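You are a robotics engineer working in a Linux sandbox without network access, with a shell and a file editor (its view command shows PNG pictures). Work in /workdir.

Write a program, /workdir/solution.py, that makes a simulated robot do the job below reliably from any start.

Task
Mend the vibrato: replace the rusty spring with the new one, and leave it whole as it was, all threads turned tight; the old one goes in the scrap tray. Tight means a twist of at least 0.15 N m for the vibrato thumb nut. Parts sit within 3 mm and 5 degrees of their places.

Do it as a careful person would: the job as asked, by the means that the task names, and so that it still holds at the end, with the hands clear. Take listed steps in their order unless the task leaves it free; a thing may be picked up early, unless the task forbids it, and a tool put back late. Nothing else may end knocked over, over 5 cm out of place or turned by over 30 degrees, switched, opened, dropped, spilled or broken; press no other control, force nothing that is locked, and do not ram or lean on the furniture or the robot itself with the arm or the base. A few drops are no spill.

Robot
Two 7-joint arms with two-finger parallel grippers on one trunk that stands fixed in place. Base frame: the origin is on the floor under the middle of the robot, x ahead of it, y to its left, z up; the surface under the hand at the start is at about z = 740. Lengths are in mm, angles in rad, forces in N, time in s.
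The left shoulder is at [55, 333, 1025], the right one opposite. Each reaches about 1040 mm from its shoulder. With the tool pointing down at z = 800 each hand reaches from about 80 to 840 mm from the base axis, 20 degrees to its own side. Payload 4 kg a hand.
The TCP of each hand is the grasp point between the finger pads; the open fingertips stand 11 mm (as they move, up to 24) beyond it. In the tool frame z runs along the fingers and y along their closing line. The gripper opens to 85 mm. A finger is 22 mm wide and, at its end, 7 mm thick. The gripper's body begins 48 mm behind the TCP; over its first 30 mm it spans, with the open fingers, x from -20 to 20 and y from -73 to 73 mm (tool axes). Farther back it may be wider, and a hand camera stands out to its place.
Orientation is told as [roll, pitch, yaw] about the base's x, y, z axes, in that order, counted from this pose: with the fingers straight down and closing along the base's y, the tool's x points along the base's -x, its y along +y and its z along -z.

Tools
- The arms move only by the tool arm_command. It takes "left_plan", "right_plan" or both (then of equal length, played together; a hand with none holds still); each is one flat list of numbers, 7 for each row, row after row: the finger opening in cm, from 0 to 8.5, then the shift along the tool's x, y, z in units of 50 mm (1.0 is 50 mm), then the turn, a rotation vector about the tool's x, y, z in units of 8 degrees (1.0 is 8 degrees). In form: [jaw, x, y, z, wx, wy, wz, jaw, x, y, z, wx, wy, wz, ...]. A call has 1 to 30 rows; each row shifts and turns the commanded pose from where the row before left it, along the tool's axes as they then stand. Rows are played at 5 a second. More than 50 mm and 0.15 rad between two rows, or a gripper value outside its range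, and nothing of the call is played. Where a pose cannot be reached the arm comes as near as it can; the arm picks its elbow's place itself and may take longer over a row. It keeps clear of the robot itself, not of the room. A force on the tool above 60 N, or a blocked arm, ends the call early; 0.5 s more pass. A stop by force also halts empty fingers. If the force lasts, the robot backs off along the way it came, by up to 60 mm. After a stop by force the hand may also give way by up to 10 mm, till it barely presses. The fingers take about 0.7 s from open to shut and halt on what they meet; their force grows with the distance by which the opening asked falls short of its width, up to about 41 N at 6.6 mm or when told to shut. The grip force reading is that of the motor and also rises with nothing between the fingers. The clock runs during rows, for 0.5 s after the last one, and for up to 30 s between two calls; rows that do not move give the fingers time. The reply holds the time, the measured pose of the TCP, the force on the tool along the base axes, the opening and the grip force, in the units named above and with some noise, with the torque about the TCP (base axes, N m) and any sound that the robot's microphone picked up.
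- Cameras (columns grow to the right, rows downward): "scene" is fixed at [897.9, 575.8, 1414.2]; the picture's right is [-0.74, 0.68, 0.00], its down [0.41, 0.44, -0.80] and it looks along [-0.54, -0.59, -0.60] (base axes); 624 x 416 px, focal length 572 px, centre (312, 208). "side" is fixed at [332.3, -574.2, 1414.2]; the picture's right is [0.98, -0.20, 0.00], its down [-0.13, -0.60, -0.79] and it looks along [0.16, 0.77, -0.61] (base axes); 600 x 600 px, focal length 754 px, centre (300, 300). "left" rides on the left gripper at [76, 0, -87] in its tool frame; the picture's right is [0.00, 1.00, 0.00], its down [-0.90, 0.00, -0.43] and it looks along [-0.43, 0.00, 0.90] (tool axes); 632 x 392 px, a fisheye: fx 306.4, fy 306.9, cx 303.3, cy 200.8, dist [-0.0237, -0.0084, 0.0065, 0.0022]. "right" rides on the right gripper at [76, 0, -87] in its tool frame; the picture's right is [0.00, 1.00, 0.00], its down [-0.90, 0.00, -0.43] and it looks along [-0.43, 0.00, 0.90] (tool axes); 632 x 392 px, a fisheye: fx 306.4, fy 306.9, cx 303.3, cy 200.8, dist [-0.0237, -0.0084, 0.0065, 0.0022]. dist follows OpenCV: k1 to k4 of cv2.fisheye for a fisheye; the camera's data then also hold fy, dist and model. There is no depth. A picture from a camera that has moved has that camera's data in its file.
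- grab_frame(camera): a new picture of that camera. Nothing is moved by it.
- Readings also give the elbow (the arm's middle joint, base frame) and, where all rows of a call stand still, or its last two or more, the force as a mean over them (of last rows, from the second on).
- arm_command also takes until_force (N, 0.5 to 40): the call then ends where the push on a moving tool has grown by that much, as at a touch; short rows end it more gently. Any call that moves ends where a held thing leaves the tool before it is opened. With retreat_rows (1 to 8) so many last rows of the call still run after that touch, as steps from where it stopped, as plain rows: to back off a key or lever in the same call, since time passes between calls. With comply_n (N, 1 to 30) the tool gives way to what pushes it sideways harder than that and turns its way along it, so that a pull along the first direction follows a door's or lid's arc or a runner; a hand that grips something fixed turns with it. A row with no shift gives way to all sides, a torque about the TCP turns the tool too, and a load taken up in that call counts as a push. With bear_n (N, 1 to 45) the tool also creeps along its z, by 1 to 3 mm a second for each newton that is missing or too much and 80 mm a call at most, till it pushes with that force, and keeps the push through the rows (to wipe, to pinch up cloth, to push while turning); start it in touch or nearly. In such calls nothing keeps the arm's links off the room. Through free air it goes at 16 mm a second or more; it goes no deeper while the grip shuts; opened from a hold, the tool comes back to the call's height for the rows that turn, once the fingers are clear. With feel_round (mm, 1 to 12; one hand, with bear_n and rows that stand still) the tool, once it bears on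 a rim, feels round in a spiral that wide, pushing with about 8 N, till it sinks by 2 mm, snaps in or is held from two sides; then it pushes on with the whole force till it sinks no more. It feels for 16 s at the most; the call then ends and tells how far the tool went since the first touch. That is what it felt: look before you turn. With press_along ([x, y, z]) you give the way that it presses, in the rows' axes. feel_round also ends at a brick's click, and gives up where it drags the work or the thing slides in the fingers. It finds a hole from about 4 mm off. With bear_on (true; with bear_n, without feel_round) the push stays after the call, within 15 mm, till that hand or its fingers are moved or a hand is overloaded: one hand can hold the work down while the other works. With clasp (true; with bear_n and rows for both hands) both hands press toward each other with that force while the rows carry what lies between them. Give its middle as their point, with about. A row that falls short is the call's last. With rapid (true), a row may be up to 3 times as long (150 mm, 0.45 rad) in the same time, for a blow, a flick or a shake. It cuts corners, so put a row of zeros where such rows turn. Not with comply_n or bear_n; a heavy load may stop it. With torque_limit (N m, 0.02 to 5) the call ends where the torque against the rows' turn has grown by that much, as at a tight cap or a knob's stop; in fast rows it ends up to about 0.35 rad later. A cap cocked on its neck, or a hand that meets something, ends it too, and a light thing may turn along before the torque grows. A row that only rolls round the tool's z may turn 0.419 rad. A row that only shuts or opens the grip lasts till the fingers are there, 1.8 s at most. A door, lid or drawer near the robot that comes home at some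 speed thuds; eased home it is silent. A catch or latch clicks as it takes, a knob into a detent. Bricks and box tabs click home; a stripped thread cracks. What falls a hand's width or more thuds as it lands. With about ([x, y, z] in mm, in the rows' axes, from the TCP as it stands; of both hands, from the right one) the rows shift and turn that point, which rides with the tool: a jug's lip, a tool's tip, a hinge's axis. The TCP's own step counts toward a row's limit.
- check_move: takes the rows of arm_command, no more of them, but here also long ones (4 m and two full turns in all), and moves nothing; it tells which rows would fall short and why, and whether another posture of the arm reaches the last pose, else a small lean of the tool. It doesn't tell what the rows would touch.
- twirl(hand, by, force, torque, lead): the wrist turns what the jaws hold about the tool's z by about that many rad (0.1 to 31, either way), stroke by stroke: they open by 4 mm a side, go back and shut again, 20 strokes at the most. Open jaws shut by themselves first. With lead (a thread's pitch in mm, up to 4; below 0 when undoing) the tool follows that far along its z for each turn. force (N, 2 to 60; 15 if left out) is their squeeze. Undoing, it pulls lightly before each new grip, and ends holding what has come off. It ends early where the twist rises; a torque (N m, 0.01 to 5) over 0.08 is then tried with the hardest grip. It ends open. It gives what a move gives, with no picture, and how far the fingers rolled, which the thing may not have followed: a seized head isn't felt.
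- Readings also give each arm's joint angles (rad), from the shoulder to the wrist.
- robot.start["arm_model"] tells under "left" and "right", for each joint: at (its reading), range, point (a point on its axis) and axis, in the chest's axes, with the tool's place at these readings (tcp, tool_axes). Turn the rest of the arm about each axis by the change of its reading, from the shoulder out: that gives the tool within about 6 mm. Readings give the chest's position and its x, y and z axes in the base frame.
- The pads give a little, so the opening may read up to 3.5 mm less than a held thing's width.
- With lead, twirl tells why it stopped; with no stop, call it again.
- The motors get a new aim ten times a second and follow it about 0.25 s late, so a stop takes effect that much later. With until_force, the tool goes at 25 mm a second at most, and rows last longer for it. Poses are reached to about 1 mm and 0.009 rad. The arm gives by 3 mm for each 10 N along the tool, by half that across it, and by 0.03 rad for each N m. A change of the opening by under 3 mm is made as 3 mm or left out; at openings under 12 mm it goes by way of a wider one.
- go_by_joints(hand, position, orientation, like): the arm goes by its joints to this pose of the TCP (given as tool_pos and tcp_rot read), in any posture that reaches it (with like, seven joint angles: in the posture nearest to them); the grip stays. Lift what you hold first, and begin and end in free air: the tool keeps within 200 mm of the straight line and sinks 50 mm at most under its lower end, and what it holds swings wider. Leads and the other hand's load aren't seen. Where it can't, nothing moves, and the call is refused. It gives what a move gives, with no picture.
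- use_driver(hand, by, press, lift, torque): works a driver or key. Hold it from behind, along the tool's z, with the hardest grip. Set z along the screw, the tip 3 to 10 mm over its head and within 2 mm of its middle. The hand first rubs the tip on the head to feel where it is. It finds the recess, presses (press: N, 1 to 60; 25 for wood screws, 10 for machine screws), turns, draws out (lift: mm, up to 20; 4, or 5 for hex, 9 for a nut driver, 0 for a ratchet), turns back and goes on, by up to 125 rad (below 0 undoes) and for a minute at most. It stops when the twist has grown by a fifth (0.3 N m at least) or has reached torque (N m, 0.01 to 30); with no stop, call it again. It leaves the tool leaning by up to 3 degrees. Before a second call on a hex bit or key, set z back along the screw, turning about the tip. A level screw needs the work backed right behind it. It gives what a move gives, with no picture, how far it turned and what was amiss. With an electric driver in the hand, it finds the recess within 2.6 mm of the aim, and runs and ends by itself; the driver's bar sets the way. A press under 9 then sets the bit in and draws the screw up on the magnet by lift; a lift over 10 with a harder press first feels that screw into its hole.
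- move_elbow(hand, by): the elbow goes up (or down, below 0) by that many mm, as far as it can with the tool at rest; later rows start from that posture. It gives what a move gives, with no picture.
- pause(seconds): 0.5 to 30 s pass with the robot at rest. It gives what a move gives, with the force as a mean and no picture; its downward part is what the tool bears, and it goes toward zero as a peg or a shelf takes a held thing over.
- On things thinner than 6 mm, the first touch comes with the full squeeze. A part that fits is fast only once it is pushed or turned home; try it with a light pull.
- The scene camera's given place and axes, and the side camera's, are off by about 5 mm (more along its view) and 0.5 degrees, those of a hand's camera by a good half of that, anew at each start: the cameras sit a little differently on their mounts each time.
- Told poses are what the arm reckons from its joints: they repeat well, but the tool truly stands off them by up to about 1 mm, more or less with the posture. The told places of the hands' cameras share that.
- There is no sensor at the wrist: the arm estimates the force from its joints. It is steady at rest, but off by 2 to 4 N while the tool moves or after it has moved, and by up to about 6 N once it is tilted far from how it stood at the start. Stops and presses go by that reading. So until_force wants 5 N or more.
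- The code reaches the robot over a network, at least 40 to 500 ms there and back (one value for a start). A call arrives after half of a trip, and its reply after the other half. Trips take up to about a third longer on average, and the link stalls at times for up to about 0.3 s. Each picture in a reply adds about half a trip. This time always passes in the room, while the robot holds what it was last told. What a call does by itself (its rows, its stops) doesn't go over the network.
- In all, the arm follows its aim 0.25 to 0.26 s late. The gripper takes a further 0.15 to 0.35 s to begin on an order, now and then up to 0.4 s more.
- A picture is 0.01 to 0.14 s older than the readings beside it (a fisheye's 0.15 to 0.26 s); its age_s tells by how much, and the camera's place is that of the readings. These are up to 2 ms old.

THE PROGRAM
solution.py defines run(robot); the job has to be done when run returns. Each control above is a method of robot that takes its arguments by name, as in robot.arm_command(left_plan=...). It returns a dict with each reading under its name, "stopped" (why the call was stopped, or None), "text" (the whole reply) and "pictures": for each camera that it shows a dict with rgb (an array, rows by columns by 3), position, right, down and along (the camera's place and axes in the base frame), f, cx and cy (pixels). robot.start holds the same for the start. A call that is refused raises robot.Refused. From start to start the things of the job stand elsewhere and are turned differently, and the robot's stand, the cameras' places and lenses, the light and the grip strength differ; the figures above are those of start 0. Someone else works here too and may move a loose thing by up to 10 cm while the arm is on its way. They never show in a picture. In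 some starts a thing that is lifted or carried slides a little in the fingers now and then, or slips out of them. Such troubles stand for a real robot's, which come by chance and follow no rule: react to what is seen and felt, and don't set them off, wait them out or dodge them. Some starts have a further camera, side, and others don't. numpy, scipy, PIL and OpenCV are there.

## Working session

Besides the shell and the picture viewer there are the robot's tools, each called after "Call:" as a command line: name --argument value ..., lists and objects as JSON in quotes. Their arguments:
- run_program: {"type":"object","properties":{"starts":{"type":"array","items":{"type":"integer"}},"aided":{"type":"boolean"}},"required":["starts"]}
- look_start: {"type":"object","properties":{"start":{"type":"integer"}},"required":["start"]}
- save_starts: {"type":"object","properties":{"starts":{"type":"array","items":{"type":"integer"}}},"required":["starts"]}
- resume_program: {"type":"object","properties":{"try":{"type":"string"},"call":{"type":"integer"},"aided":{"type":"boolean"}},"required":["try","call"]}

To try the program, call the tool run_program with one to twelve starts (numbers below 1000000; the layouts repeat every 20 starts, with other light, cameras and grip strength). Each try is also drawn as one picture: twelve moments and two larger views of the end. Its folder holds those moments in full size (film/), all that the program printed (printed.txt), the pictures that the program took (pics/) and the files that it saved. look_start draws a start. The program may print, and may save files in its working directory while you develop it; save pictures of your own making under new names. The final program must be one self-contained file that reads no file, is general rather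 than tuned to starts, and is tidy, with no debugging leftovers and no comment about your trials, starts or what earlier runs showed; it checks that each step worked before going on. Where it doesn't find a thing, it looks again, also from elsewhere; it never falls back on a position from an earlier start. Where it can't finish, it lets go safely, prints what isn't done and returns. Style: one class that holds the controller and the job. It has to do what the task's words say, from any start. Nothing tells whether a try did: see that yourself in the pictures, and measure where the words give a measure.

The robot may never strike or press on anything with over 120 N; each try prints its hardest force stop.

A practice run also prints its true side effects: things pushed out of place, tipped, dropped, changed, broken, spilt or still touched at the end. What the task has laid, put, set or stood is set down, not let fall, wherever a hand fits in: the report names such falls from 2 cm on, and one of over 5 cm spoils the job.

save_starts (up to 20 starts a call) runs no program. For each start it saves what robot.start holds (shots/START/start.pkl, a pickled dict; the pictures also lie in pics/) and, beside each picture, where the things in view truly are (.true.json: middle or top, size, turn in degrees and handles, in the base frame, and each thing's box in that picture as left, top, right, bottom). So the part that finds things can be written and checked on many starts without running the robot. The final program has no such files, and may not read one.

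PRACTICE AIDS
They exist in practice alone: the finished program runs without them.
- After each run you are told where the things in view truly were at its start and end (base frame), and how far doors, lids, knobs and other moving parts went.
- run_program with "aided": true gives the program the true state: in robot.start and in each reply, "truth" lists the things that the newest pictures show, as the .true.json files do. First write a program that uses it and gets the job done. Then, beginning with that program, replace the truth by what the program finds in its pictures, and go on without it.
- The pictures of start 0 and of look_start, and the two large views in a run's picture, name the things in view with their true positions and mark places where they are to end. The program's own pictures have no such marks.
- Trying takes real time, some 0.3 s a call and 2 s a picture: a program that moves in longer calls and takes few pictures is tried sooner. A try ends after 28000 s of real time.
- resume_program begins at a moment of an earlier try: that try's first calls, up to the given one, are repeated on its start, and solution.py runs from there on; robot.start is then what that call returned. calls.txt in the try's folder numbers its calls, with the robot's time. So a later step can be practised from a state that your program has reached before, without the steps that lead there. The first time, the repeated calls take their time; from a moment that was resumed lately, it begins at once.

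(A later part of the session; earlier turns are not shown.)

Call:
run_program --starts '[2000,2001,2002,2003,2004,2005,2006,2007,2008,2009,2010,2011]' --aided false

```text
start 2000: the program ran to its end; ended at 650 s after 263 calls; force stops 0; side effects: none; picture: runs/028_start2000/film.png
truly, at the start (base frame, mm): spring middle [482.0, -58.0, 766.0], turned 78.0 degrees; spring cap middle [420.0, 155.0, 818.0], turned -90.0 degrees; vibrato handle middle [420.0, 203.0, 824.0], turned -90.0 degrees; vibrato thumb nut middle [420.0, 155.0, 833.0], turned -90.0 degrees; rusty spring middle [420.0, 155.0, 802.0], turned -90.0 degrees; scrap tray top [351.0, -50.0, 757.0], turned -90.0 degrees; red scrap dish middle [351.0, -50.0, 766.0], turned -90.0 degrees; spring vibrato middle [446.0, 160.0, 793.0], turned -90.0 degrees; vibrato work board middle [426.0, 185.0, 750.0], turned -90.0 degrees; flannel middle [715.0, 483.0, 760.0], its own corners [[710.0, 586.0, 741.0], [649.0, 476.0, 742.0], [720.0, 359.0, 754.0], [785.0, 580.0, 741.0]], 30% lying open
truly, at the end (base frame, mm): spring middle [415.0, 156.0, 802.0], turned 77.0 degrees; spring cap middle [415.0, 155.0, 818.0], turned -91.0 degrees; vibrato handle middle [414.0, 203.0, 824.0], turned -90.0 degrees; vibrato thumb nut middle [414.0, 155.0, 833.0], turned 49.0 degrees; rusty spring middle [351.0, -50.0, 770.0], turned -90.0 degrees; scrap tray top [351.0, -50.0, 757.0], turned -90.0 degrees; spring vibrato middle [440.0, 160.0, 793.0], turned -90.0 degrees; vibrato work board middle [426.0, 185.0, 750.0], turned -90.0 degrees; red scrap dish middle [351.0, -50.0, 766.0], turned -90.0 degrees; vibrato leaflet middle [735.0, 41.0, 873.0], turned -84.0 degrees; flannel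 middle [715.0, 483.0, 760.0], its own corners [[710.0, 586.0, 741.0], [649.0, 476.0, 742.0], [720.0, 359.0, 754.0], [785.0, 580.0, 741.0]], 30% lying open
Trying again: the new spring would not go home.
The vibrato is mended.

start 2001: the program ran to its end; ended at 692 s after 286 calls; force stops 0; side effects: none; picture: runs/028_start2001/film.png
truly, at the start (base frame, mm): spring middle [368.0, -131.0, 766.0], turned 97.0 degrees; spring cap middle [370.0, 5.0, 818.0], turned -90.0 degrees; vibrato handle middle [370.0, 53.0, 824.0], turned -90.0 degrees; vibrato thumb nut middle [370.0, 5.0, 833.0], turned -90.0 degrees; rusty spring middle [370.0, 5.0, 802.0], turned -90.0 degrees; scrap tray top [273.0, 18.0, 757.0], turned 98.0 degrees; flannel middle [665.0, 333.0, 760.0], its own corners [[660.0, 436.0, 741.0], [599.0, 326.0, 742.0], [670.0, 209.0, 754.0], [735.0, 430.0, 741.0]], 30% lying open; spring vibrato middle [396.0, 10.0, 793.0], turned -90.0 degrees; vibrato leaflet middle [706.0, -83.0, 873.0], turned -82.0 degrees; vibrato work board middle [376.0, 35.0, 750.0], turned -90.0 degrees; red scrap dish middle [273.0, 18.0, 766.0], turned 98.0 degrees
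truly, at the end (base frame, mm): spring middle [372.0, 3.0, 802.0], turned 82.0 degrees; spring cap middle [371.0, 3.0, 818.0], turned -97.0 degrees; vibrato handle middle [372.0, 51.0, 824.0], turned -91.0 degrees; vibrato thumb nut middle [371.0, 3.0, 833.0], turned 39.0 degrees; rusty spring middle [274.0, 18.0, 770.0], turned -81.0 degrees; scrap tray top [273.0, 18.0, 757.0], turned 98.0 degrees; spring vibrato middle [397.0, 8.0, 793.0], turned -91.0 degrees; vibrato work board middle [376.0, 35.0, 750.0], turned -90.0 degrees; red scrap dish middle [273.0, 18.0, 766.0], turned 98.0 degrees; flannel middle [665.0, 333.0, 760.0], its own corners [[660.0, 436.0, 741.0], [599.0, 326.0, 742.0], [670.0, 209.0, 754.0], [735.0, 430.0, 741.0]], 30% lying open; vibrato leaflet middle [706.0, -83.0, 873.0], turned -82.0 degrees
Trying again: the nut did not come tight.
Trying again: the nut did not come tight.
Trying again: the nut did not come tight.
Trying again: the nut did not come tight.
Trying again: the nut did not come tight.
Trying again: the nut did not come tight.
Trying again: the nut did not come tight.
Trying again: the nut did not come tight.
Trying again: the nut did not come tight.
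Trying again: the nut did not come tight.
Trying again: the nut did not come tight.
Trying again: the nut did not come tight.
Trying again: the nut did not come tight.
Trying again: the nut did not come tight.
Stopped: too many tries went wrong. Not done: tighten the thumb nut; leave the handle and the nut home.

start 2002: the program ran to its end; ended at 661 s after 225 calls; force stops 0; side effects: none; picture: runs/028_start2002/film.png
truly, at the start (base frame, mm): spring middle [576.0, -90.0, 766.0], turned -92.0 degrees; spring cap middle [520.0, 155.0, 818.0], turned -90.0 degrees; vibrato handle middle [520.0, 203.0, 824.0], turned -90.0 degrees; vibrato thumb nut middle [520.0, 155.0, 833.0], turned -90.0 degrees; rusty spring middle [520.0, 155.0, 802.0], turned -90.0 degrees; scrap tray top [451.0, -50.0, 757.0], turned -90.0 degrees; red scrap dish middle [451.0, -50.0, 766.0], turned -90.0 degrees; vibrato work board middle [526.0, 185.0, 750.0], turned -90.0 degrees; spring vibrato middle [546.0, 160.0, 793.0], turned -90.0 degrees; flannel middle [815.0, 484.0, 760.0], its own corners [[810.0, 586.0, 741.0], [749.0, 476.0, 742.0], [820.0, 360.0, 754.0], [885.0, 580.0, 741.0]], 30% lying open
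truly, at the end (base frame, mm): spring middle [518.0, 155.0, 802.0], turned 177.0 degrees; spring cap middle [518.0, 155.0, 818.0], turned -95.0 degrees; vibrato handle middle [518.0, 203.0, 824.0], turned -91.0 degrees; vibrato thumb nut middle [518.0, 156.0, 833.0], turned 59.0 degrees; rusty spring middle [449.0, -49.0, 770.0], turned -90.0 degrees; scrap tray top [451.0, -50.0, 757.0], turned -90.0 degrees; spring vibrato middle [544.0, 161.0, 793.0], turned -91.0 degrees; vibrato work board middle [526.0, 185.0, 750.0], turned -90.0 degrees; red scrap dish middle [451.0, -50.0, 766.0], turned -90.0 degrees; flannel middle [815.0, 484.0, 760.0], its own corners [[810.0, 586.0, 741.0], [749.0, 476.0, 742.0], [820.0, 360.0, 754.0], [885.0, 580.0, 741.0]], 30% lying open; vibrato leaflet middle [859.0, 89.0, 873.0], turned -89.0 degrees
Trying again: the handle slipped out of the fingers.
The vibrato is mended.

start 2003: the program ran to its end; ended at 667 s after 267 calls; force stops 0; side effects: none; picture: runs/028_start2003/film.png
truly, at the start (base frame, mm): spring middle [559.0, -93.0, 752.0], turned -86.0 degrees; spring cap middle [370.0, 105.0, 818.0], turned -90.0 degrees; vibrato handle middle [370.0, 153.0, 824.0], turned -90.0 degrees; vibrato thumb nut middle [370.0, 105.0, 833.0], turned -90.0 degrees; rusty spring middle [370.0, 105.0, 802.0], turned -90.0 degrees; scrap tray top [367.0, -112.0, 757.0], turned -51.0 degrees; red scrap dish middle [367.0, -112.0, 766.0], turned -51.0 degrees; spring vibrato middle [396.0, 110.0, 793.0], turned -90.0 degrees; vibrato work board middle [376.0, 135.0, 750.0], turned -90.0 degrees; flannel middle [665.0, 433.0, 760.0], its own corners [[660.0, 536.0, 741.0], [599.0, 426.0, 742.0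], [670.0, 309.0, 754.0], [735.0, 530.0, 741.0]], 30% lying open; vibrato leaflet middle [718.0, 81.0, 873.0], turned -97.0 degrees
truly, at the end (base frame, mm): spring middle [367.0, 102.0, 802.0], turned -164.0 degrees; spring cap middle [367.0, 102.0, 818.0], turned -91.0 degrees; vibrato handle middle [366.0, 149.0, 824.0], turned -89.0 degrees; vibrato thumb nut middle [367.0, 102.0, 833.0], turned 50.0 degrees; rusty spring middle [366.0, -112.0, 770.0], turned -49.0 degrees; scrap tray top [367.0, -112.0, 757.0], turned -51.0 degrees; spring vibrato middle [393.0, 107.0, 793.0], turned -89.0 degrees; vibrato work board middle [376.0, 135.0, 750.0], turned -90.0 degrees; red scrap dish middle [367.0, -112.0, 766.0], turned -51.0 degrees; flannel middle [665.0, 433.0, 760.0], its own corners [[660.0, 536.0, 741.0], [599.0, 426.0, 742.0], [670.0, 309.0, 754.0], [735.0, 530.0, 741.0]], 30% lying open; vibrato leaflet middle [718.0, 81.0, 873.0], turned -97.0 degrees
Trying again: the handle slipped out of the fingers.
Trying again: the new spring did not sit well in the fingers.
The vibrato is mended.

start 2004: the program ran to its end; ended at 537 s after 225 calls; force stops 0; side effects: none; picture: runs/028_start2004/film.png
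truly, at the start (base frame, mm): spring middle [532.0, -49.0, 766.0], turned -172.0 degrees; spring cap middle [420.0, 105.0, 818.0], turned -90.0 degrees; vibrato handle middle [420.0, 153.0, 824.0], turned -90.0 degrees; vibrato thumb nut middle [420.0, 105.0, 833.0], turned -90.0 degrees; rusty spring middle [420.0, 105.0, 802.0], turned -90.0 degrees; scrap tray top [485.0, -150.0, 757.0], turned -175.0 degrees; red scrap dish middle [485.0, -150.0, 766.0], turned -175.0 degrees; spring vibrato middle [446.0, 110.0, 793.0], turned -90.0 degrees; vibrato work board middle [426.0, 135.0, 750.0], turned -90.0 degrees; vibrato leaflet middle [727.0, 83.0, 873.0], turned -99.0 degrees; flannel middle [715.0, 434.0, 760.0], its own corners [[710.0, 536.0, 741.0], [649.0, 426.0, 742.0], [720.0, 309.0, 754.0], [785.0, 530.0, 741.0]], 30% lying open
truly, at the end (base frame, mm): spring middle [422.0, 104.0, 802.0], turned -168.0 degrees; spring cap middle [422.0, 104.0, 818.0], turned -89.0 degrees; vibrato handle middle [422.0, 151.0, 824.0], turned -91.0 degrees; vibrato thumb nut middle [422.0, 104.0, 833.0], turned 14.0 degrees; rusty spring middle [487.0, -149.0, 770.0], turned -85.0 degrees; scrap tray top [485.0, -150.0, 757.0], turned -175.0 degrees; spring vibrato middle [448.0, 109.0, 793.0], turned -90.0 degrees; vibrato work board middle [426.0, 135.0, 750.0], turned -90.0 degrees; red scrap dish middle [485.0, -150.0, 766.0], turned -175.0 degrees; vibrato leaflet middle [727.0, 83.0, 873.0], turned -99.0 degrees; flannel middle [715.0, 434.0, 760.0], its own corners [[710.0, 536.0, 741.0], [649.0, 426.0, 742.0], [720.0, 309.0, 754.0], [785.0, 530.0, 741.0]], 30% lying open
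The vibrato is mended.

start 2005: the program ran to its end; ended at 519 s after 210 calls; force stops 0; side effects: none; picture: runs/028_start2005/film.png
truly, at the start (base frame, mm): spring middle [541.0, -177.0, 753.0], turned 118.0 degrees; spring cap middle [370.0, 5.0, 818.0], turned -90.0 degrees; vibrato handle middle [370.0, 53.0, 824.0], turned -90.0 degrees; vibrato thumb nut middle [370.0, 5.0, 833.0], turned -90.0 degrees; rusty spring middle [370.0, 5.0, 802.0], turned -90.0 degrees; scrap tray top [301.0, -200.0, 757.0], turned -90.0 degrees; spring vibrato middle [396.0, 10.0, 793.0], turned -90.0 degrees; red scrap dish middle [301.0, -200.0, 766.0], turned -90.0 degrees; vibrato work board middle [376.0, 35.0, 750.0], turned -90.0 degrees; vibrato leaflet middle [718.0, -22.0, 873.0], turned -84.0 degrees; flannel middle [665.0, 333.0, 760.0], its own corners [[660.0, 436.0, 741.0], [599.0, 326.0, 742.0], [670.0, 209.0, 754.0], [735.0, 430.0, 741.0]], 30% lying open
truly, at the end (base frame, mm): spring middle [371.0, 6.0, 802.0], turned 27.0 degrees; spring cap middle [371.0, 6.0, 818.0], turned -91.0 degrees; vibrato handle middle [371.0, 53.0, 824.0], turned -90.0 degrees; vibrato thumb nut middle [371.0, 6.0, 833.0], turned 53.0 degrees; rusty spring middle [302.0, -199.0, 770.0], turned -90.0 degrees; scrap tray top [301.0, -200.0, 757.0], turned -90.0 degrees; spring vibrato middle [397.0, 11.0, 793.0], turned -90.0 degrees; vibrato work board middle [376.0, 35.0, 750.0], turned -90.0 degrees; red scrap dish middle [301.0, -200.0, 766.0], turned -90.0 degrees; flannel middle [665.0, 333.0, 760.0], its own corners [[660.0, 436.0, 741.0], [599.0, 326.0, 742.0], [670.0, 209.0, 754.0], [735.0, 430.0, 741.0]], 30% lying open;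 vibrato leaflet middle [718.0, -22.0, 873.0], turned -84.0 degrees
The vibrato is mended.

start 2006: the program ran to its end; ended at 555 s after 224 calls; force stops 0; side effects: none; picture: runs/028_start2006/film.png
truly, at the start (base frame, mm): spring middle [601.0, -85.0, 766.0], turned -21.0 degrees; spring cap middle [470.0, 105.0, 818.0], turned -90.0 degrees; vibrato handle middle [470.0, 153.0, 824.0], turned -90.0 degrees; vibrato thumb nut middle [470.0, 105.0, 833.0], turned -90.0 degrees; rusty spring middle [470.0, 105.0, 802.0], turned -90.0 degrees; scrap tray top [474.0, -117.0, 757.0], turned 168.0 degrees; red scrap dish middle [474.0, -117.0, 766.0], turned 168.0 degrees; spring vibrato middle [496.0, 110.0, 793.0], turned -90.0 degrees; vibrato work board middle [476.0, 135.0, 750.0], turned -90.0 degrees; vibrato leaflet middle [800.0, -25.0, 873.0], turned -86.0 degrees; flannel middle [765.0, 434.0, 760.0], its own corners [[760.0, 536.0, 741.0], [699.0, 426.0, 742.0], [770.0, 310.0, 754.0], [835.0, 530.0, 741.0]], 30% lying open
truly, at the end (base frame, mm): spring middle [469.0, 108.0, 802.0], turned -7.0 degrees; spring cap middle [468.0, 108.0, 818.0], turned -91.0 degrees; vibrato handle middle [469.0, 155.0, 824.0], turned -91.0 degrees; vibrato thumb nut middle [468.0, 108.0, 833.0], turned 59.0 degrees; rusty spring middle [474.0, -117.0, 770.0], turned -102.0 degrees; scrap tray top [474.0, -117.0, 757.0], turned 168.0 degrees; spring vibrato middle [494.0, 113.0, 793.0], turned -91.0 degrees; vibrato work board middle [476.0, 135.0, 750.0], turned -90.0 degrees; red scrap dish middle [474.0, -117.0, 766.0], turned 168.0 degrees; flannel middle [765.0, 434.0, 760.0], its own corners [[760.0, 536.0, 741.0],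 [699.0, 426.0, 742.0], [770.0, 310.0, 754.0], [835.0, 530.0, 741.0]], 30% lying open; vibrato leaflet middle [800.0, -25.0, 873.0], turned -86.0 degrees; care kit work board middle [516.0, -35.0, 576.0], turned -90.0 degrees
The vibrato is mended.

start 2007: the program ran to its end; ended at 774 s after 306 calls; force stops 0; side effects: none; picture: runs/028_start2007/film.png
truly, at the start (base frame, mm): spring middle [464.0, -185.0, 766.0], turned -146.0 degrees; spring cap middle [420.0, 55.0, 818.0], turned -90.0 degrees; vibrato handle middle [420.0, 103.0, 824.0], turned -90.0 degrees; vibrato thumb nut middle [420.0, 55.0, 833.0], turned -90.0 degrees; rusty spring middle [420.0, 55.0, 802.0], turned -90.0 degrees; scrap tray top [351.0, -150.0, 757.0], turned -90.0 degrees; spring vibrato middle [446.0, 60.0, 793.0], turned -90.0 degrees; vibrato work board middle [426.0, 85.0, 750.0], turned -90.0 degrees; red scrap dish middle [351.0, -150.0, 766.0], turned -90.0 degrees; vibrato leaflet middle [710.0, -40.0, 873.0], turned -85.0 degrees
truly, at the end (base frame, mm): spring middle [419.0, 53.0, 802.0], turned 32.0 degrees; spring cap middle [420.0, 52.0, 818.0], turned -90.0 degrees; vibrato handle middle [420.0, 100.0, 824.0], turned -90.0 degrees; vibrato thumb nut middle [420.0, 53.0, 833.0], turned 133.0 degrees; rusty spring middle [351.0, -149.0, 770.0], turned -90.0 degrees; scrap tray top [351.0, -150.0, 757.0], turned -90.0 degrees; spring vibrato middle [446.0, 58.0, 793.0], turned -89.0 degrees; vibrato work board middle [426.0, 85.0, 750.0], turned -90.0 degrees; red scrap dish middle [351.0, -150.0, 766.0], turned -90.0 degrees; vibrato leaflet middle [710.0, -40.0, 873.0], turned -85.0 degrees; flannel middle [715.0, 384.0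, 760.0], its own corners [[710.0, 486.0, 741.0], [649.0, 376.0, 742.0], [720.0, 259.0, 754.0], [785.0, 480.0, 741.0]], 30% lying open
Trying again: the new spring is not where it was a moment ago.
Trying again: the new spring would not go home.
Trying again: the thumb nut slipped out of the fingers.
The vibrato is mended.

start 2008: the program ran to its end; ended at 519 s after 215 calls; force stops 0; side effects: none; picture: runs/028_start2008/film.png
truly, at the start (base frame, mm): spring middle [533.0, -232.0, 766.0], turned 174.0 degrees; spring cap middle [420.0, 5.0, 818.0], turned -90.0 degrees; vibrato handle middle [420.0, 53.0, 824.0], turned -90.0 degrees; vibrato thumb nut middle [420.0, 5.0, 833.0], turned -90.0 degrees; rusty spring middle [420.0, 5.0, 802.0], turned -90.0 degrees; scrap tray top [426.0, -168.0, 757.0], turned -178.0 degrees; red scrap dish middle [426.0, -168.0, 766.0], turned -178.0 degrees; spring vibrato middle [446.0, 10.0, 793.0], turned -90.0 degrees; vibrato work board middle [426.0, 35.0, 750.0], turned -90.0 degrees; vibrato leaflet middle [757.0, -114.0, 873.0], turned -92.0 degrees; flannel middle [715.0, 334.0, 760.0], its own corners [[710.0, 436.0, 741.0], [649.0, 326.0, 742.0], [720.0, 209.0, 754.0], [785.0, 430.0, 741.0]], 30% lying open
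truly, at the end (base frame, mm): spring middle [420.0, 4.0, 802.0], turned 77.0 degrees; spring cap middle [420.0, 4.0, 818.0], turned -90.0 degrees; vibrato handle middle [420.0, 52.0, 824.0], turned -91.0 degrees; vibrato thumb nut middle [420.0, 5.0, 833.0], turned 86.0 degrees; rusty spring middle [427.0, -169.0, 770.0], turned -87.0 degrees; scrap tray top [426.0, -168.0, 757.0], turned -178.0 degrees; spring vibrato middle [446.0, 10.0, 793.0], turned -90.0 degrees; vibrato work board middle [426.0, 35.0, 750.0], turned -90.0 degrees; red scrap dish middle [426.0, -168.0, 766.0], turned -178.0 degrees; flannel middle [715.0, 334.0, 760.0], its own corners [[710.0, 436.0, 741.0], [649.0, 326.0, 742.0], [720.0, 209.0, 754.0], [785.0, 430.0, 741.0]], 30% lying open; vibrato leaflet middle [757.0, -114.0, 873.0], turned -92.0 degrees
The vibrato is mended.

start 2009: the program ran to its end; ended at 623 s after 256 calls; force stops 0; side effects: none; picture: runs/028_start2009/film.png
truly, at the start (base frame, mm): spring middle [541.0, -159.0, 766.0], turned 96.0 degrees; spring cap middle [420.0, -45.0, 818.0], turned -90.0 degrees; vibrato handle middle [420.0, 3.0, 824.0], turned -90.0 degrees; vibrato thumb nut middle [420.0, -45.0, 833.0], turned -90.0 degrees; rusty spring middle [420.0, -45.0, 802.0], turned -90.0 degrees; scrap tray top [351.0, -250.0, 757.0], turned -90.0 degrees; spring vibrato middle [446.0, -40.0, 793.0], turned -90.0 degrees; vibrato work board middle [426.0, -15.0, 750.0], turned -90.0 degrees; red scrap dish middle [351.0, -250.0, 766.0], turned -90.0 degrees; vibrato leaflet middle [762.0, -165.0, 873.0], turned -69.0 degrees; flannel middle [715.0, 284.0, 760.0], its own corners [[710.0, 386.0, 741.0], [649.0,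 276.0, 742.0], [720.0, 159.0, 754.0], [785.0, 380.0, 741.0]], 30% lying open
truly, at the end (base frame, mm): spring middle [419.0, -44.0, 802.0], turned 95.0 degrees; spring cap middle [419.0, -44.0, 818.0], turned -91.0 degrees; vibrato handle middle [419.0, 3.0, 824.0], turned -91.0 degrees; vibrato thumb nut middle [419.0, -44.0, 833.0], turned 82.0 degrees; rusty spring middle [351.0, -249.0, 770.0], turned -90.0 degrees; scrap tray top [351.0, -250.0, 757.0], turned -90.0 degrees; spring vibrato middle [445.0, -39.0, 793.0], turned -90.0 degrees; vibrato work board middle [426.0, -15.0, 750.0], turned -90.0 degrees; red scrap dish middle [351.0, -250.0, 766.0], turned -90.0 degrees; flannel middle [715.0, 284.0, 760.0], its own corners [[710.0, 386.0, 741.0], [649.0, 276.0, 742.0], [720.0, 159.0, 754.0], [785.0, 380.0, 741.0]], 30% lying open; vibrato leaflet middle [762.0, -165.0, 873.0], turned -69.0 degrees
The vibrato is mended.

start 2010: the program ran to its end; ended at 564 s after 227 calls; force stops 0; side effects: none; picture: runs/028_start2010/film.png
truly, at the start (base frame, mm): spring middle [294.0, 59.0, 766.0], turned 98.0 degrees; spring cap middle [370.0, 55.0, 818.0], turned -90.0 degrees; vibrato handle middle [370.0, 103.0, 824.0], turned -90.0 degrees; vibrato thumb nut middle [370.0, 55.0, 833.0], turned -90.0 degrees; rusty spring middle [370.0, 55.0, 802.0], turned -90.0 degrees; scrap tray top [417.0, -192.0, 757.0], turned -19.0 degrees; red scrap dish middle [417.0, -192.0, 766.0], turned -19.0 degrees; spring vibrato middle [396.0, 60.0, 793.0], turned -90.0 degrees; vibrato work board middle [376.0, 85.0, 750.0], turned -90.0 degrees; vibrato leaflet middle [695.0, -17.0, 873.0], turned -82.0 degrees
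truly, at the end (base frame, mm): spring middle [368.0, 51.0, 802.0], turned 21.0 degrees; spring cap middle [368.0, 51.0, 818.0], turned -89.0 degrees; vibrato handle middle [366.0, 98.0, 824.0], turned -87.0 degrees; vibrato thumb nut middle [368.0, 51.0, 833.0], turned -158.0 degrees; rusty spring middle [419.0, -191.0, 770.0], turned -109.0 degrees; scrap tray top [417.0, -192.0, 757.0], turned -19.0 degrees; spring vibrato middle [394.0, 57.0, 793.0], turned -89.0 degrees; vibrato work board middle [376.0, 85.0, 750.0], turned -90.0 degrees; red scrap dish middle [417.0, -192.0, 766.0], turned -19.0 degrees; vibrato leaflet middle [695.0, -17.0, 873.0], turned -82.0 degrees; flannel middle [665.0, 383.0, 760.0], its own corners [[660.0, 486.0, 741.0], [599.0, 376.0, 742.0], [670.0, 259.0, 754.0], [735.0, 480.0, 741.0]], 30% lying open
The vibrato is mended.

start 2011: the program ran to its end; ended at 637 s after 235 calls; force stops 0; side effects: none; picture: runs/028_start2011/film.png
truly, at the start (base frame, mm): spring middle [556.0, -58.0, 766.0], turned -179.0 degrees; spring cap middle [420.0, 5.0, 818.0], turned -90.0 degrees; vibrato handle middle [420.0, 53.0, 824.0], turned -90.0 degrees; vibrato thumb nut middle [420.0, 5.0, 833.0], turned -90.0 degrees; rusty spring middle [420.0, 5.0, 802.0], turned -90.0 degrees; scrap tray top [505.0, -257.0, 757.0], turned 38.0 degrees; red scrap dish middle [505.0, -257.0, 766.0], turned 38.0 degrees; spring vibrato middle [446.0, 10.0, 793.0], turned -90.0 degrees; vibrato work board middle [426.0, 35.0, 750.0], turned -90.0 degrees; vibrato leaflet middle [733.0, -86.0, 873.0], turned -85.0 degrees; flannel middle [715.0, 334.0, 760.0], its own corners [[710.0, 436.0, 741.0], [649.0, 326.0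, 742.0], [720.0, 209.0, 754.0], [785.0, 430.0, 741.0]], 30% lying open
truly, at the end (base frame, mm): spring middle [419.0, 2.0, 802.0], turned 152.0 degrees; spring cap middle [420.0, 2.0, 818.0], turned -91.0 degrees; vibrato handle middle [420.0, 50.0, 824.0], turned -91.0 degrees; vibrato thumb nut middle [419.0, 3.0, 833.0], turned 49.0 degrees; rusty spring middle [505.0, -256.0, 770.0], turned -67.0 degrees; scrap tray top [505.0, -257.0, 757.0], turned 38.0 degrees; spring vibrato middle [445.0, 8.0, 793.0], turned -90.0 degrees; vibrato work board middle [426.0, 35.0, 750.0], turned -90.0 degrees; red scrap dish middle [505.0, -257.0, 766.0], turned 38.0 degrees; vibrato leaflet middle [733.0, -86.0, 873.0], turned -85.0 degrees; flannel middle [715.0, 334.0, 760.0], its own corners [[710.0, 436.0, 741.0], [649.0, 326.0, 742.0], [720.0, 209.0, 754.0], [785.0, 430.0, 741.0]], 30% lying open
Trying again: the handle slipped out of the fingers.
Trying again: the thumb nut is not where it was a moment ago.
The vibrato is mended.
```

```bash
cd /workdir/dev; n=$(grep -n "DONE \['thumb nut', 'screw_on'\]\|screw_on" ../runs/028_start2001/log.txt | head -1 | cut -d: -f1); sed -n "$n,+75p" ../runs/028_start2001/log.txt | cut -c1-260
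```

```text
198 LOOK look<check_grasp<screw_on 
   > fit_resting thumb nut [285.2 -81.2 771.0 | 89.8 0.2 0.0] -> [285.2 -81.0 771.0 | 89.8 0.2 0.0] 0.94
199 t393 travel<hover_over_stud<screw_on r arm [285.3 -81.9 866.3 | 89.8 0.2 0.1] F [0.2, 0.8, -1.0] w 20.3 q7 -2.321     
200 t400 travel<hover_over_stud<screw_on r arm [363.8 -6.6 872.0 | -30.3 -0.1 0.0] F [0.1, 0.0, 0.3] w 20.3 q7 1.18     
201 t402 travel<hover_over_stud<screw_on r arm [374.1 3.9 872.5 | 1.8 0.2 0.0] F [-1.4, 0.4, 0.5] w 20.3 q7 1.663     
202 LOOK look<check_vibrato<hover_over_stud 
   > fit [373.8 3.5 753.0 | 90.0 0.0 0.0] 0.91 mount [-0.2 -1.5 -7.6 | -0.5 0.0 -0.3]
203 t403 screw_on<_run_code<_run_module_as_main r arm [373.0 2.8 863.9 | 1.8 0.2 -0.1] F [-0.1, 0.3, -0.2] w 20.3 q7 1.653     
204 t406 lower<screw_on<_run_code r arm [373.1 3.3 859.5 | 1.8 0.2 0.0] F [-0.8, -1.0, 1.7] w 20.3 q7 1.646 STOP stopped in row 8 (right hand): the force on the tool changed by as much as was asked; the commanded pose now l    
   > lower goal [373.3 3.5 853.9 | 2.0 0.0 0.0] touch 859.5
205 t410 turn_nut<screw_on<_run_code r arm [371.5 3.4 858.4 | 91.6 -0.1 0.0] F [-1.7, -2.3, -3.4] w 20.3 q7 -1.522     
206 t412 nut_is_free<screw_on<_run_code r arm [372.6 3.1 858.7 | 92.0 0.1 0.1] F [-0.3, 0.1, -5.5] w 20.3 q7 -1.518     
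207 t413 nut_is_free<screw_on<_run_code r arm [372.5 3.1 858.6 | 92.0 0.1 0.1] F [-1.8, -1.1, -1.4] w 20.3 q7 -1.52     
208 t415 let_go<screw_on<_run_code r arm [372.5 3.1 858.6 | 92.0 0.1 0.0] F [1.5, -0.8, 0.5] w 34.4 q7 -1.52     
209 t416 screw_on<_run_code<_run_module_as_main r arm [373.3 3.8 888.5 | 92.0 0.0 0.0] F [-1.0, 1.9, -0.5] w 34.4 q7 -1.559     
   > insist DONE ['wrapped', 'thumb nut', 'screw_on']
210 t423 travel<hover_over_stud<tighten r arm [373.0 3.8 873.3 | -29.9 -0.3 -0.1] F [0.8, 0.7, 0.9] w 34.4 q7 1.953     
211 t425 travel<hover_over_stud<tighten r arm [372.9 3.4 871.5 | 2.0 -0.3 -0.2] F [-1.7, -0.9, -0.1] w 34.4 q7 2.421     
212 LOOK look<check_vibrato<hover_over_stud 
   > fit [374.1 3.2 753.0 | 89.5 0.0 0.0] 0.93 mount [-0.2 -1.5 -7.6 | -0.5 0.0 -0.3]
213 t427 lower<tighten<_run_code r arm [373.6 2.5 859.7 | 1.9 -0.3 -0.2] F [1.2, -1.1, 0.5] w 34.4 q7 2.421     
   > lower goal [374.1 3.2 859.5 | 1.9 0.0 0.0] touch None
214 t492 twirl_nut<tighten<_run_code r twi [372.8 3.1 858.4 | 51.8 -0.8 0.2] F [-0.4, 1.4, -0.6] w 31.7 q7 -2.543    17.977 
215 t584 twirl_nut<tighten<_run_code r twi [371.8 1.9 862.5 | 179.4 0.3 -0.6] F [-0.6, 0.1, -0.1] w 0.0 q7 -0.696 STOP the grip shut on nothing   15.289 
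216 t586 twirl_nut<tighten<_run_code r twi [371.8 1.8 862.5 | 179.4 0.3 -0.6] F [-0.6, -0.1, -0.1] w 0.0 q7 -0.696 STOP the jaws are shut, and hold nothing   0.0 
217 t587 tighten<_run_code<_run_module_as_main r arm [371.5 1.6 893.0 | 179.4 0.1 0.1] F [-1.9, -2.0, 1.2] w 0.0 q7 -0.717     
!! InterruptedError tighten the nut did not come tight
218 t593 travel<hover_over_stud<tighten r arm [374.2 3.3 872.1 | 2.1 -0.1 0.1] F [0.0, -0.7, 2.0] w 33.9 q7 1.953     
219 LOOK look<check_vibrato<hover_over_stud 
   > fit [373.5 2.7 753.0 | 89.6 0.0 0.0] 0.92 mount [-0.2 -1.5 -7.6 | -0.5 0.0 -0.3]
220 t595 lower<tighten<_run_code r arm [373.2 2.6 862.5 | 2.0 -0.1 0.0] F [-0.2, 0.2, 1.4] w 33.9 q7 1.941     
   > lower goal [373.5 2.7 862.3 | 362.0 0.0 0.0] touch None
221 t598 twirl_nut<tighten<_run_code r twi [373.3 2.5 862.7 | 2.0 -0.1 0.0] F [-0.1, 0.3, 1.5] w 0.0 q7 1.941 STOP the jaws are shut, and hold nothing   0.0 
222 t599 tighten<_run_code<_run_module_as_main r arm [373.7 3.3 893.4 | 2.0 -0.1 0.1] F [0.5, -0.7, 1.2] w 0.0 q7 1.972     
!! InterruptedError tighten the nut did not come tight
223 t600 travel<hover_over_stud<tighten r arm [373.4 2.5 870.7 | 2.0 0.0 0.0] F [-0.4, -0.2, 0.9] w 33.9 q7 1.951     
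224 LOOK look<check_vibrato<hover_over_stud 
   > fit [373.6 3.0 753.0 | 89.6 0.0 0.0] 0.93 mount [-0.2 -1.5 -7.6 | -0.5 0.0 -0.3]
225 t602 lower<tighten<_run_code r arm [373.4 3.2 862.4 | 2.0 0.1 0.0] F [-1.3, -0.8, -1.8] w 33.9 q7 1.941     
   > lower goal [373.6 3.0 862.5 | 2.0 0.0 0.0] touch None
226 t605 twirl_nut<tighten<_run_code r twi [373.4 3.3 862.6 | 2.0 0.0 0.0] F [0.0, 0.0, -1.8] w 0.0 q7 1.941 STOP the jaws are shut, and hold nothing   0.0 
227 t606 tighten<_run_code<_run_module_as_main r arm [373.7 3.6 892.9 | 2.0 0.0 0.1] F [0.5, 1.0, 1.5] w 0.0 q7 1.97     
!! InterruptedError tighten the nut did not come tight
228 t607 travel<hover_over_stud<tighten r arm [373.2 3.0 870.4 | 2.0 0.1 0.0] F [-0.1, 0.0, 1.4] w 33.9 q7 1.948     
229 LOOK look<check_vibrato<hover_over_stud 
   > fit [373.7 3.0 753.0 | 89.6 0.0 0.0] 0.93 mount [-0.2 -1.5 -7.6 | -0.5 0.0 -0.3]
230 t609 lower<tighten<_run_code r arm [373.5 2.9 862.2 | 2.0 0.1 0.0] F [1.3, 0.5, 1.1] w 33.9 q7 1.939     
   > lower goal [373.7 3.0 862.7 | 2.0 0.0 0.0] touch None
231 t612 twirl_nut<tighten<_run_code r twi [373.5 2.9 862.5 | 2.0 0.0 0.0] F [1.3, 0.3, 1.2] w 0.0 q7 1.939 STOP the jaws are shut, and hold nothing   0.0 
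232 t613 tighten<_run_code<_run_module_as_main r arm [374.0 3.5 892.7 | 2.0 0.0 0.1] F [-0.7, 0.0, 0.3] w 0.0 q7 1.969     
!! InterruptedError tighten the nut did not come tight
233 t615 travel<hover_over_stud<tighten r arm [373.6 2.8 870.4 | 2.0 0.0 0.1] F [0.6, -0.5, 0.5] w 33.9 q7 1.946     
234 LOOK look<check_vibrato<hover_over_stud 
   > fit [373.5 3.0 753.0 | 89.6 0.0 0.0] 0.93 mount [-0.2 -1.5 -7.6 | -0.5 0.0 -0.3]
235 t617 lower<tighten<_run_code r arm [374.1 3.1 862.1 | 2.0 0.1 0.0] F [1.3, 0.1, 0.6] w 33.9 q7 1.937     
   > lower goal [373.5 3.0 863.0 | 2.0 0.0 0.0] touch None
236 t620 twirl_nut<tighten<_run_code r twi [374.2 3.3 862.9 | 2.0 0.0 0.0] F [-0.9, 0.7, -0.7] w 0.0 q7 1.939 STOP the jaws are shut, and hold nothing   0.0 
237 t621 tighten<_run_code<_run_module_as_main r arm [373.7 2.9 893.1 | 2.0 -0.1 0.1] F [-1.0, -0.8, 0.6] w 0.0 q7 1.967     
!! InterruptedError tighten the nut did not come tight
238 t622 travel<hover_over_stud<tighten r arm [373.1 2.4 871.1 | 2.0 0.0 0.1] F [-1.9, -0.2, -2.2] w 33.9 q7 1.944     
239 LOOK look<check_vibrato<hover_over_stud 
   > fit [373.5 3.0 753.0 | 89.6 0.0 0.0] 0.94 mount [-0.2 -1.5 -7.6 | -0.5 0.0 -0.3]
240 t624 lower<tighten<_run_code r arm [373.1 2.4 863.4 | 2.0 0.0 0.0] F [-0.3, 0.1, 0.2] w 33.9 q7 1.936     
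   > lower goal [373.5 3.0 863.8 | 2.0 0.0 0.0] touch None
241 t627 twirl_nut<tighten<_run_code r twi [373.1 2.4 863.6 | 2.0 0.0 0.1] F [-0.4, 0.0, 0.2] w 0.0 q7 1.936 STOP the jaws are shut, and hold nothing   0.0 
242 t628 tighten<_run_code<_run_module_as_main r arm [373.3 2.8 894.0 | 2.0 -0.1 0.2] F [-0.7, 0.1, 0.3] w 0.0 q7 1.965     
!! InterruptedError tighten the nut did not come tight
243 t629 travel<hover_over_stud<tighten r arm [373.5 3.5 871.0 | 2.0 0.0 0.1] F [0.2, 0.7, 0.5] w 33.9 q7 1.941     
244 LOOK look<check_vibrato<hover_over_stud 
   > fit [373.5 2.8 753.0 | 89.6 0.0 0.0] 0.93 mount [-0.2 -1.5 -7.6 | -0.5 0.0 -0.3]
245 t631 lower<tighten<_run_code r arm [372.9 3.2 864.1 | 2.0 0.0 0.0] F [-0.7, 0.1, 1.1] w 33.9 q7 1.934     
   > lower goal [373.5 2.8 864.0 | 2.0 0.0 0.0] touch None
246 t634 twirl_nut<tighten<_run_code r twi [372.9 3.3 864.4 | 2.0 0.0 0.1] F [-0.7, 0.1, 1.0] w 0.0 q7 1.934 STOP the jaws are shut, and hold nothing   0.0 
247 t635 tighten<_run_code<_run_module_as_main r arm [373.6 3.3 894.5 | 2.0 0.0 0.2] F [-0.2, 0.0, 0.2] w 0.0 q7 1.963     
!! InterruptedError tighten the nut did not come tight
248 t636 travel<hover_over_stud<tighten r arm [373.7 2.9 870.9 | 1.9 0.2 -0.1] F [0.8, 0.7, -0.4] w 33.9 q7 1.941     
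```

```bash
cd /workdir/dev; for s in 2000 2002 2003 2004 2005 2006 2007 2008 2009 2010 2011; do echo == $s; grep ' twi ' ../runs/028_start$s/log.txt | cut -c1-260; done
```

```text
== 2000
247 t535 twirl_nut<tighten<_run_code r twi [414.5 155.6 857.1 | 59.4 -0.6 -0.2] F [-1.4, -1.9, -0.9] w 31.6 q7 -2.721    17.977 
248 t616 twirl_nut<tighten<_run_code r twi [413.9 155.6 855.4 | 120.3 -0.1 -1.0] F [0.2, -1.4, 0.0] w 31.6 q7 -1.826 STOP the twist at the wrist rose to the torque asked for   15.446 
249 t627 twirl_nut<tighten<_run_code r twi [414.1 155.7 855.6 | 116.9 -0.1 -0.7] F [-0.4, -0.4, 0.2] w 31.6 q7 -1.878 STOP the twist at the wrist rose to the torque asked for   0.035 
== 2002
210 t542 twirl_nut<tighten<_run_code r twi [517.7 155.4 857.3 | 52.6 -0.3 0.4] F [-2.8, -0.4, -0.7] w 32.3 q7 -2.836    17.977 
211 t623 twirl_nut<tighten<_run_code r twi [517.2 156.1 854.9 | 130.6 -0.2 -0.3] F [0.9, 0.8, -2.0] w 32.3 q7 -1.592 STOP the twist at the wrist rose to the torque asked for   15.045 
212 t635 twirl_nut<tighten<_run_code r twi [517.4 155.9 854.9 | 127.1 -0.2 -0.3] F [-2.0, 0.9, -1.1] w 31.4 q7 -1.648 STOP the twist at the wrist rose to the torque asked for   0.035 
== 2003
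251 t552 twirl_nut<tighten<_run_code r twi [367.3 102.3 858.0 | 59.5 -0.3 0.3] F [-1.1, 0.2, -1.1] w 31.2 q7 -2.634    17.977 
252 t632 twirl_nut<tighten<_run_code r twi [367.3 101.5 856.5 | 122.9 -0.8 -0.3] F [0.2, 0.4, -1.2] w 31.6 q7 -1.747 STOP the twist at the wrist rose to the torque asked for   15.184 
253 t643 twirl_nut<tighten<_run_code r twi [367.2 101.5 856.7 | 117.8 -0.8 -0.3] F [-2.6, -0.2, -1.2] w 31.6 q7 -1.822 STOP the twist at the wrist rose to the torque asked for   0.035 
== 2004
209 t424 twirl_nut<tighten<_run_code r twi [422.0 104.4 856.8 | 54.8 -0.3 0.0] F [-0.4, -0.7, -1.6] w 31.3 q7 -2.674    17.977 
210 t503 twirl_nut<tighten<_run_code r twi [421.6 104.2 854.7 | 85.4 -0.1 -0.4] F [1.1, -0.3, -0.5] w 31.3 q7 -2.262 STOP the twist at the wrist rose to the torque asked for   15.638 
211 t515 twirl_nut<tighten<_run_code r twi [421.6 104.3 854.8 | 81.9 -0.1 -0.3] F [0.2, -0.3, -1.2] w 31.3 q7 -2.314 STOP the twist at the wrist rose to the torque asked for   0.017 
== 2005
194 t407 twirl_nut<tighten<_run_code r twi [371.2 5.7 856.6 | 52.0 -0.3 -0.1] F [0.3, -0.5, 0.8] w 32.3 q7 -2.55    17.977 
195 t487 twirl_nut<tighten<_run_code r twi [370.9 5.5 853.8 | 123.4 0.3 -0.3] F [0.5, 1.0, 3.1] w 32.3 q7 -1.506 STOP the twist at the wrist rose to the torque asked for   15.08 
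196 t498 twirl_nut<tighten<_run_code r twi [370.9 5.6 853.8 | 120.0 0.3 -0.2] F [0.5, 0.0, 0.9] w 31.6 q7 -1.555 STOP the twist at the wrist rose to the torque asked for   0.017 
== 2006
209 t442 twirl_nut<tighten<_run_code r twi [469.3 108.7 856.9 | 52.3 -0.6 -0.2] F [0.0, -1.0, 0.5] w 32.5 q7 -2.707    17.977 
210 t522 twirl_nut<tighten<_run_code r twi [468.5 107.4 855.0 | 130.2 0.6 -0.4] F [-1.2, 0.8, 1.1] w 32.5 q7 -1.56 STOP the twist at the wrist rose to the torque asked for   15.01 
211 t534 twirl_nut<tighten<_run_code r twi [468.6 107.4 855.1 | 127.2 0.5 -0.4] F [0.5, 0.3, 0.3] w 31.6 q7 -1.606 STOP the twist at the wrist rose to the torque asked for   0.017 
== 2007
290 t657 twirl_nut<tighten<_run_code r twi [419.7 53.0 857.3 | 52.0 0.3 0.1] F [-2.5, 1.3, 2.4] w 31.7 q7 -2.623    17.977 
291 t737 twirl_nut<tighten<_run_code r twi [419.1 53.1 854.9 | 115.3 -0.1 0.4] F [-3.0, 0.9, 1.3] w 31.7 q7 -1.735 STOP the twist at the wrist rose to the torque asked for   15.184 
292 t749 twirl_nut<tighten<_run_code r twi [419.1 53.0 855.1 | 111.0 -0.1 0.4] F [-2.3, 0.8, 0.9] w 31.2 q7 -1.798 STOP the twist at the wrist rose to the torque asked for   0.035 
== 2008
199 t409 twirl_nut<tighten<_run_code r twi [419.6 5.0 857.3 | 47.7 0.0 -0.5] F [0.8, 0.1, 1.9] w 31.7 q7 -2.585    17.977 
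200 t488 twirl_nut<tighten<_run_code r twi [419.8 4.4 855.9 | 112.9 0.9 0.2] F [-0.9, -0.9, 1.9] w 31.7 q7 -1.702 STOP the twist at the wrist rose to the torque asked for   15.341 
201 t499 twirl_nut<tighten<_run_code r twi [419.9 4.2 856.0 | 109.8 0.9 0.3] F [0.0, -0.5, 1.9] w 31.7 q7 -1.745 STOP the twist at the wrist rose to the torque asked for   0.035 
== 2009
240 t510 twirl_nut<tighten<_run_code r twi [418.7 -43.4 855.6 | 43.6 0.5 0.4] F [0.1, 1.2, -1.6] w 31.6 q7 -2.539    17.977 
241 t590 twirl_nut<tighten<_run_code r twi [418.8 -43.8 853.4 | 107.0 0.1 0.9] F [0.6, 1.3, -1.9] w 31.6 q7 -1.623 STOP the twist at the wrist rose to the torque asked for   15.533 
242 t602 twirl_nut<tighten<_run_code r twi [418.7 -44.2 853.4 | 104.9 0.1 0.7] F [0.2, -0.1, -0.8] w 31.6 q7 -1.655 STOP the twist at the wrist rose to the torque asked for   0.035 
== 2010
210 t433 twirl_nut<tighten<_run_code r twi [367.1 50.4 856.5 | 55.3 0.1 -0.1] F [-2.2, -0.6, -0.2] w 31.5 q7 -2.608    17.977 
211 t505 twirl_nut<tighten<_run_code r twi [367.0 51.0 853.2 | 25.0 0.1 -1.1] F [-0.2, -0.5, 1.0] w 31.5 q7 -3.07    16.232 
212 t532 twirl_nut<tighten<_run_code r twi [367.0 51.1 852.5 | 92.5 0.9 -0.1] F [-1.6, 1.6, -0.3] w 31.5 q7 -2.101 STOP the twist at the wrist rose to the torque asked for   2.74 
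213 t543 twirl_nut<tighten<_run_code r twi [367.1 51.1 852.8 | 90.2 0.8 0.0] F [-0.8, 1.0, -1.4] w 31.5 q7 -2.135 STOP the twist at the wrist rose to the torque asked for   0.035 
== 2011
219 t518 twirl_nut<tighten<_run_code r twi [419.7 2.9 857.2 | 47.7 -0.5 0.6] F [2.6, 0.6, 0.8] w 32.8 q7 -2.56    17.977 
220 t599 twirl_nut<tighten<_run_code r twi [419.3 2.4 856.0 | 76.8 -0.6 0.1] F [0.2, 0.1, 0.5] w 33.6 q7 -2.196 STOP the twist at the wrist rose to the torque asked for   15.795 
221 t611 twirl_nut<tighten<_run_code r twi [419.3 2.4 856.1 | 72.5 -0.6 0.1] F [-0.7, 0.7, 0.4] w 31.6 q7 -2.258 STOP the twist at the wrist rose to the torque asked for   0.035 
```

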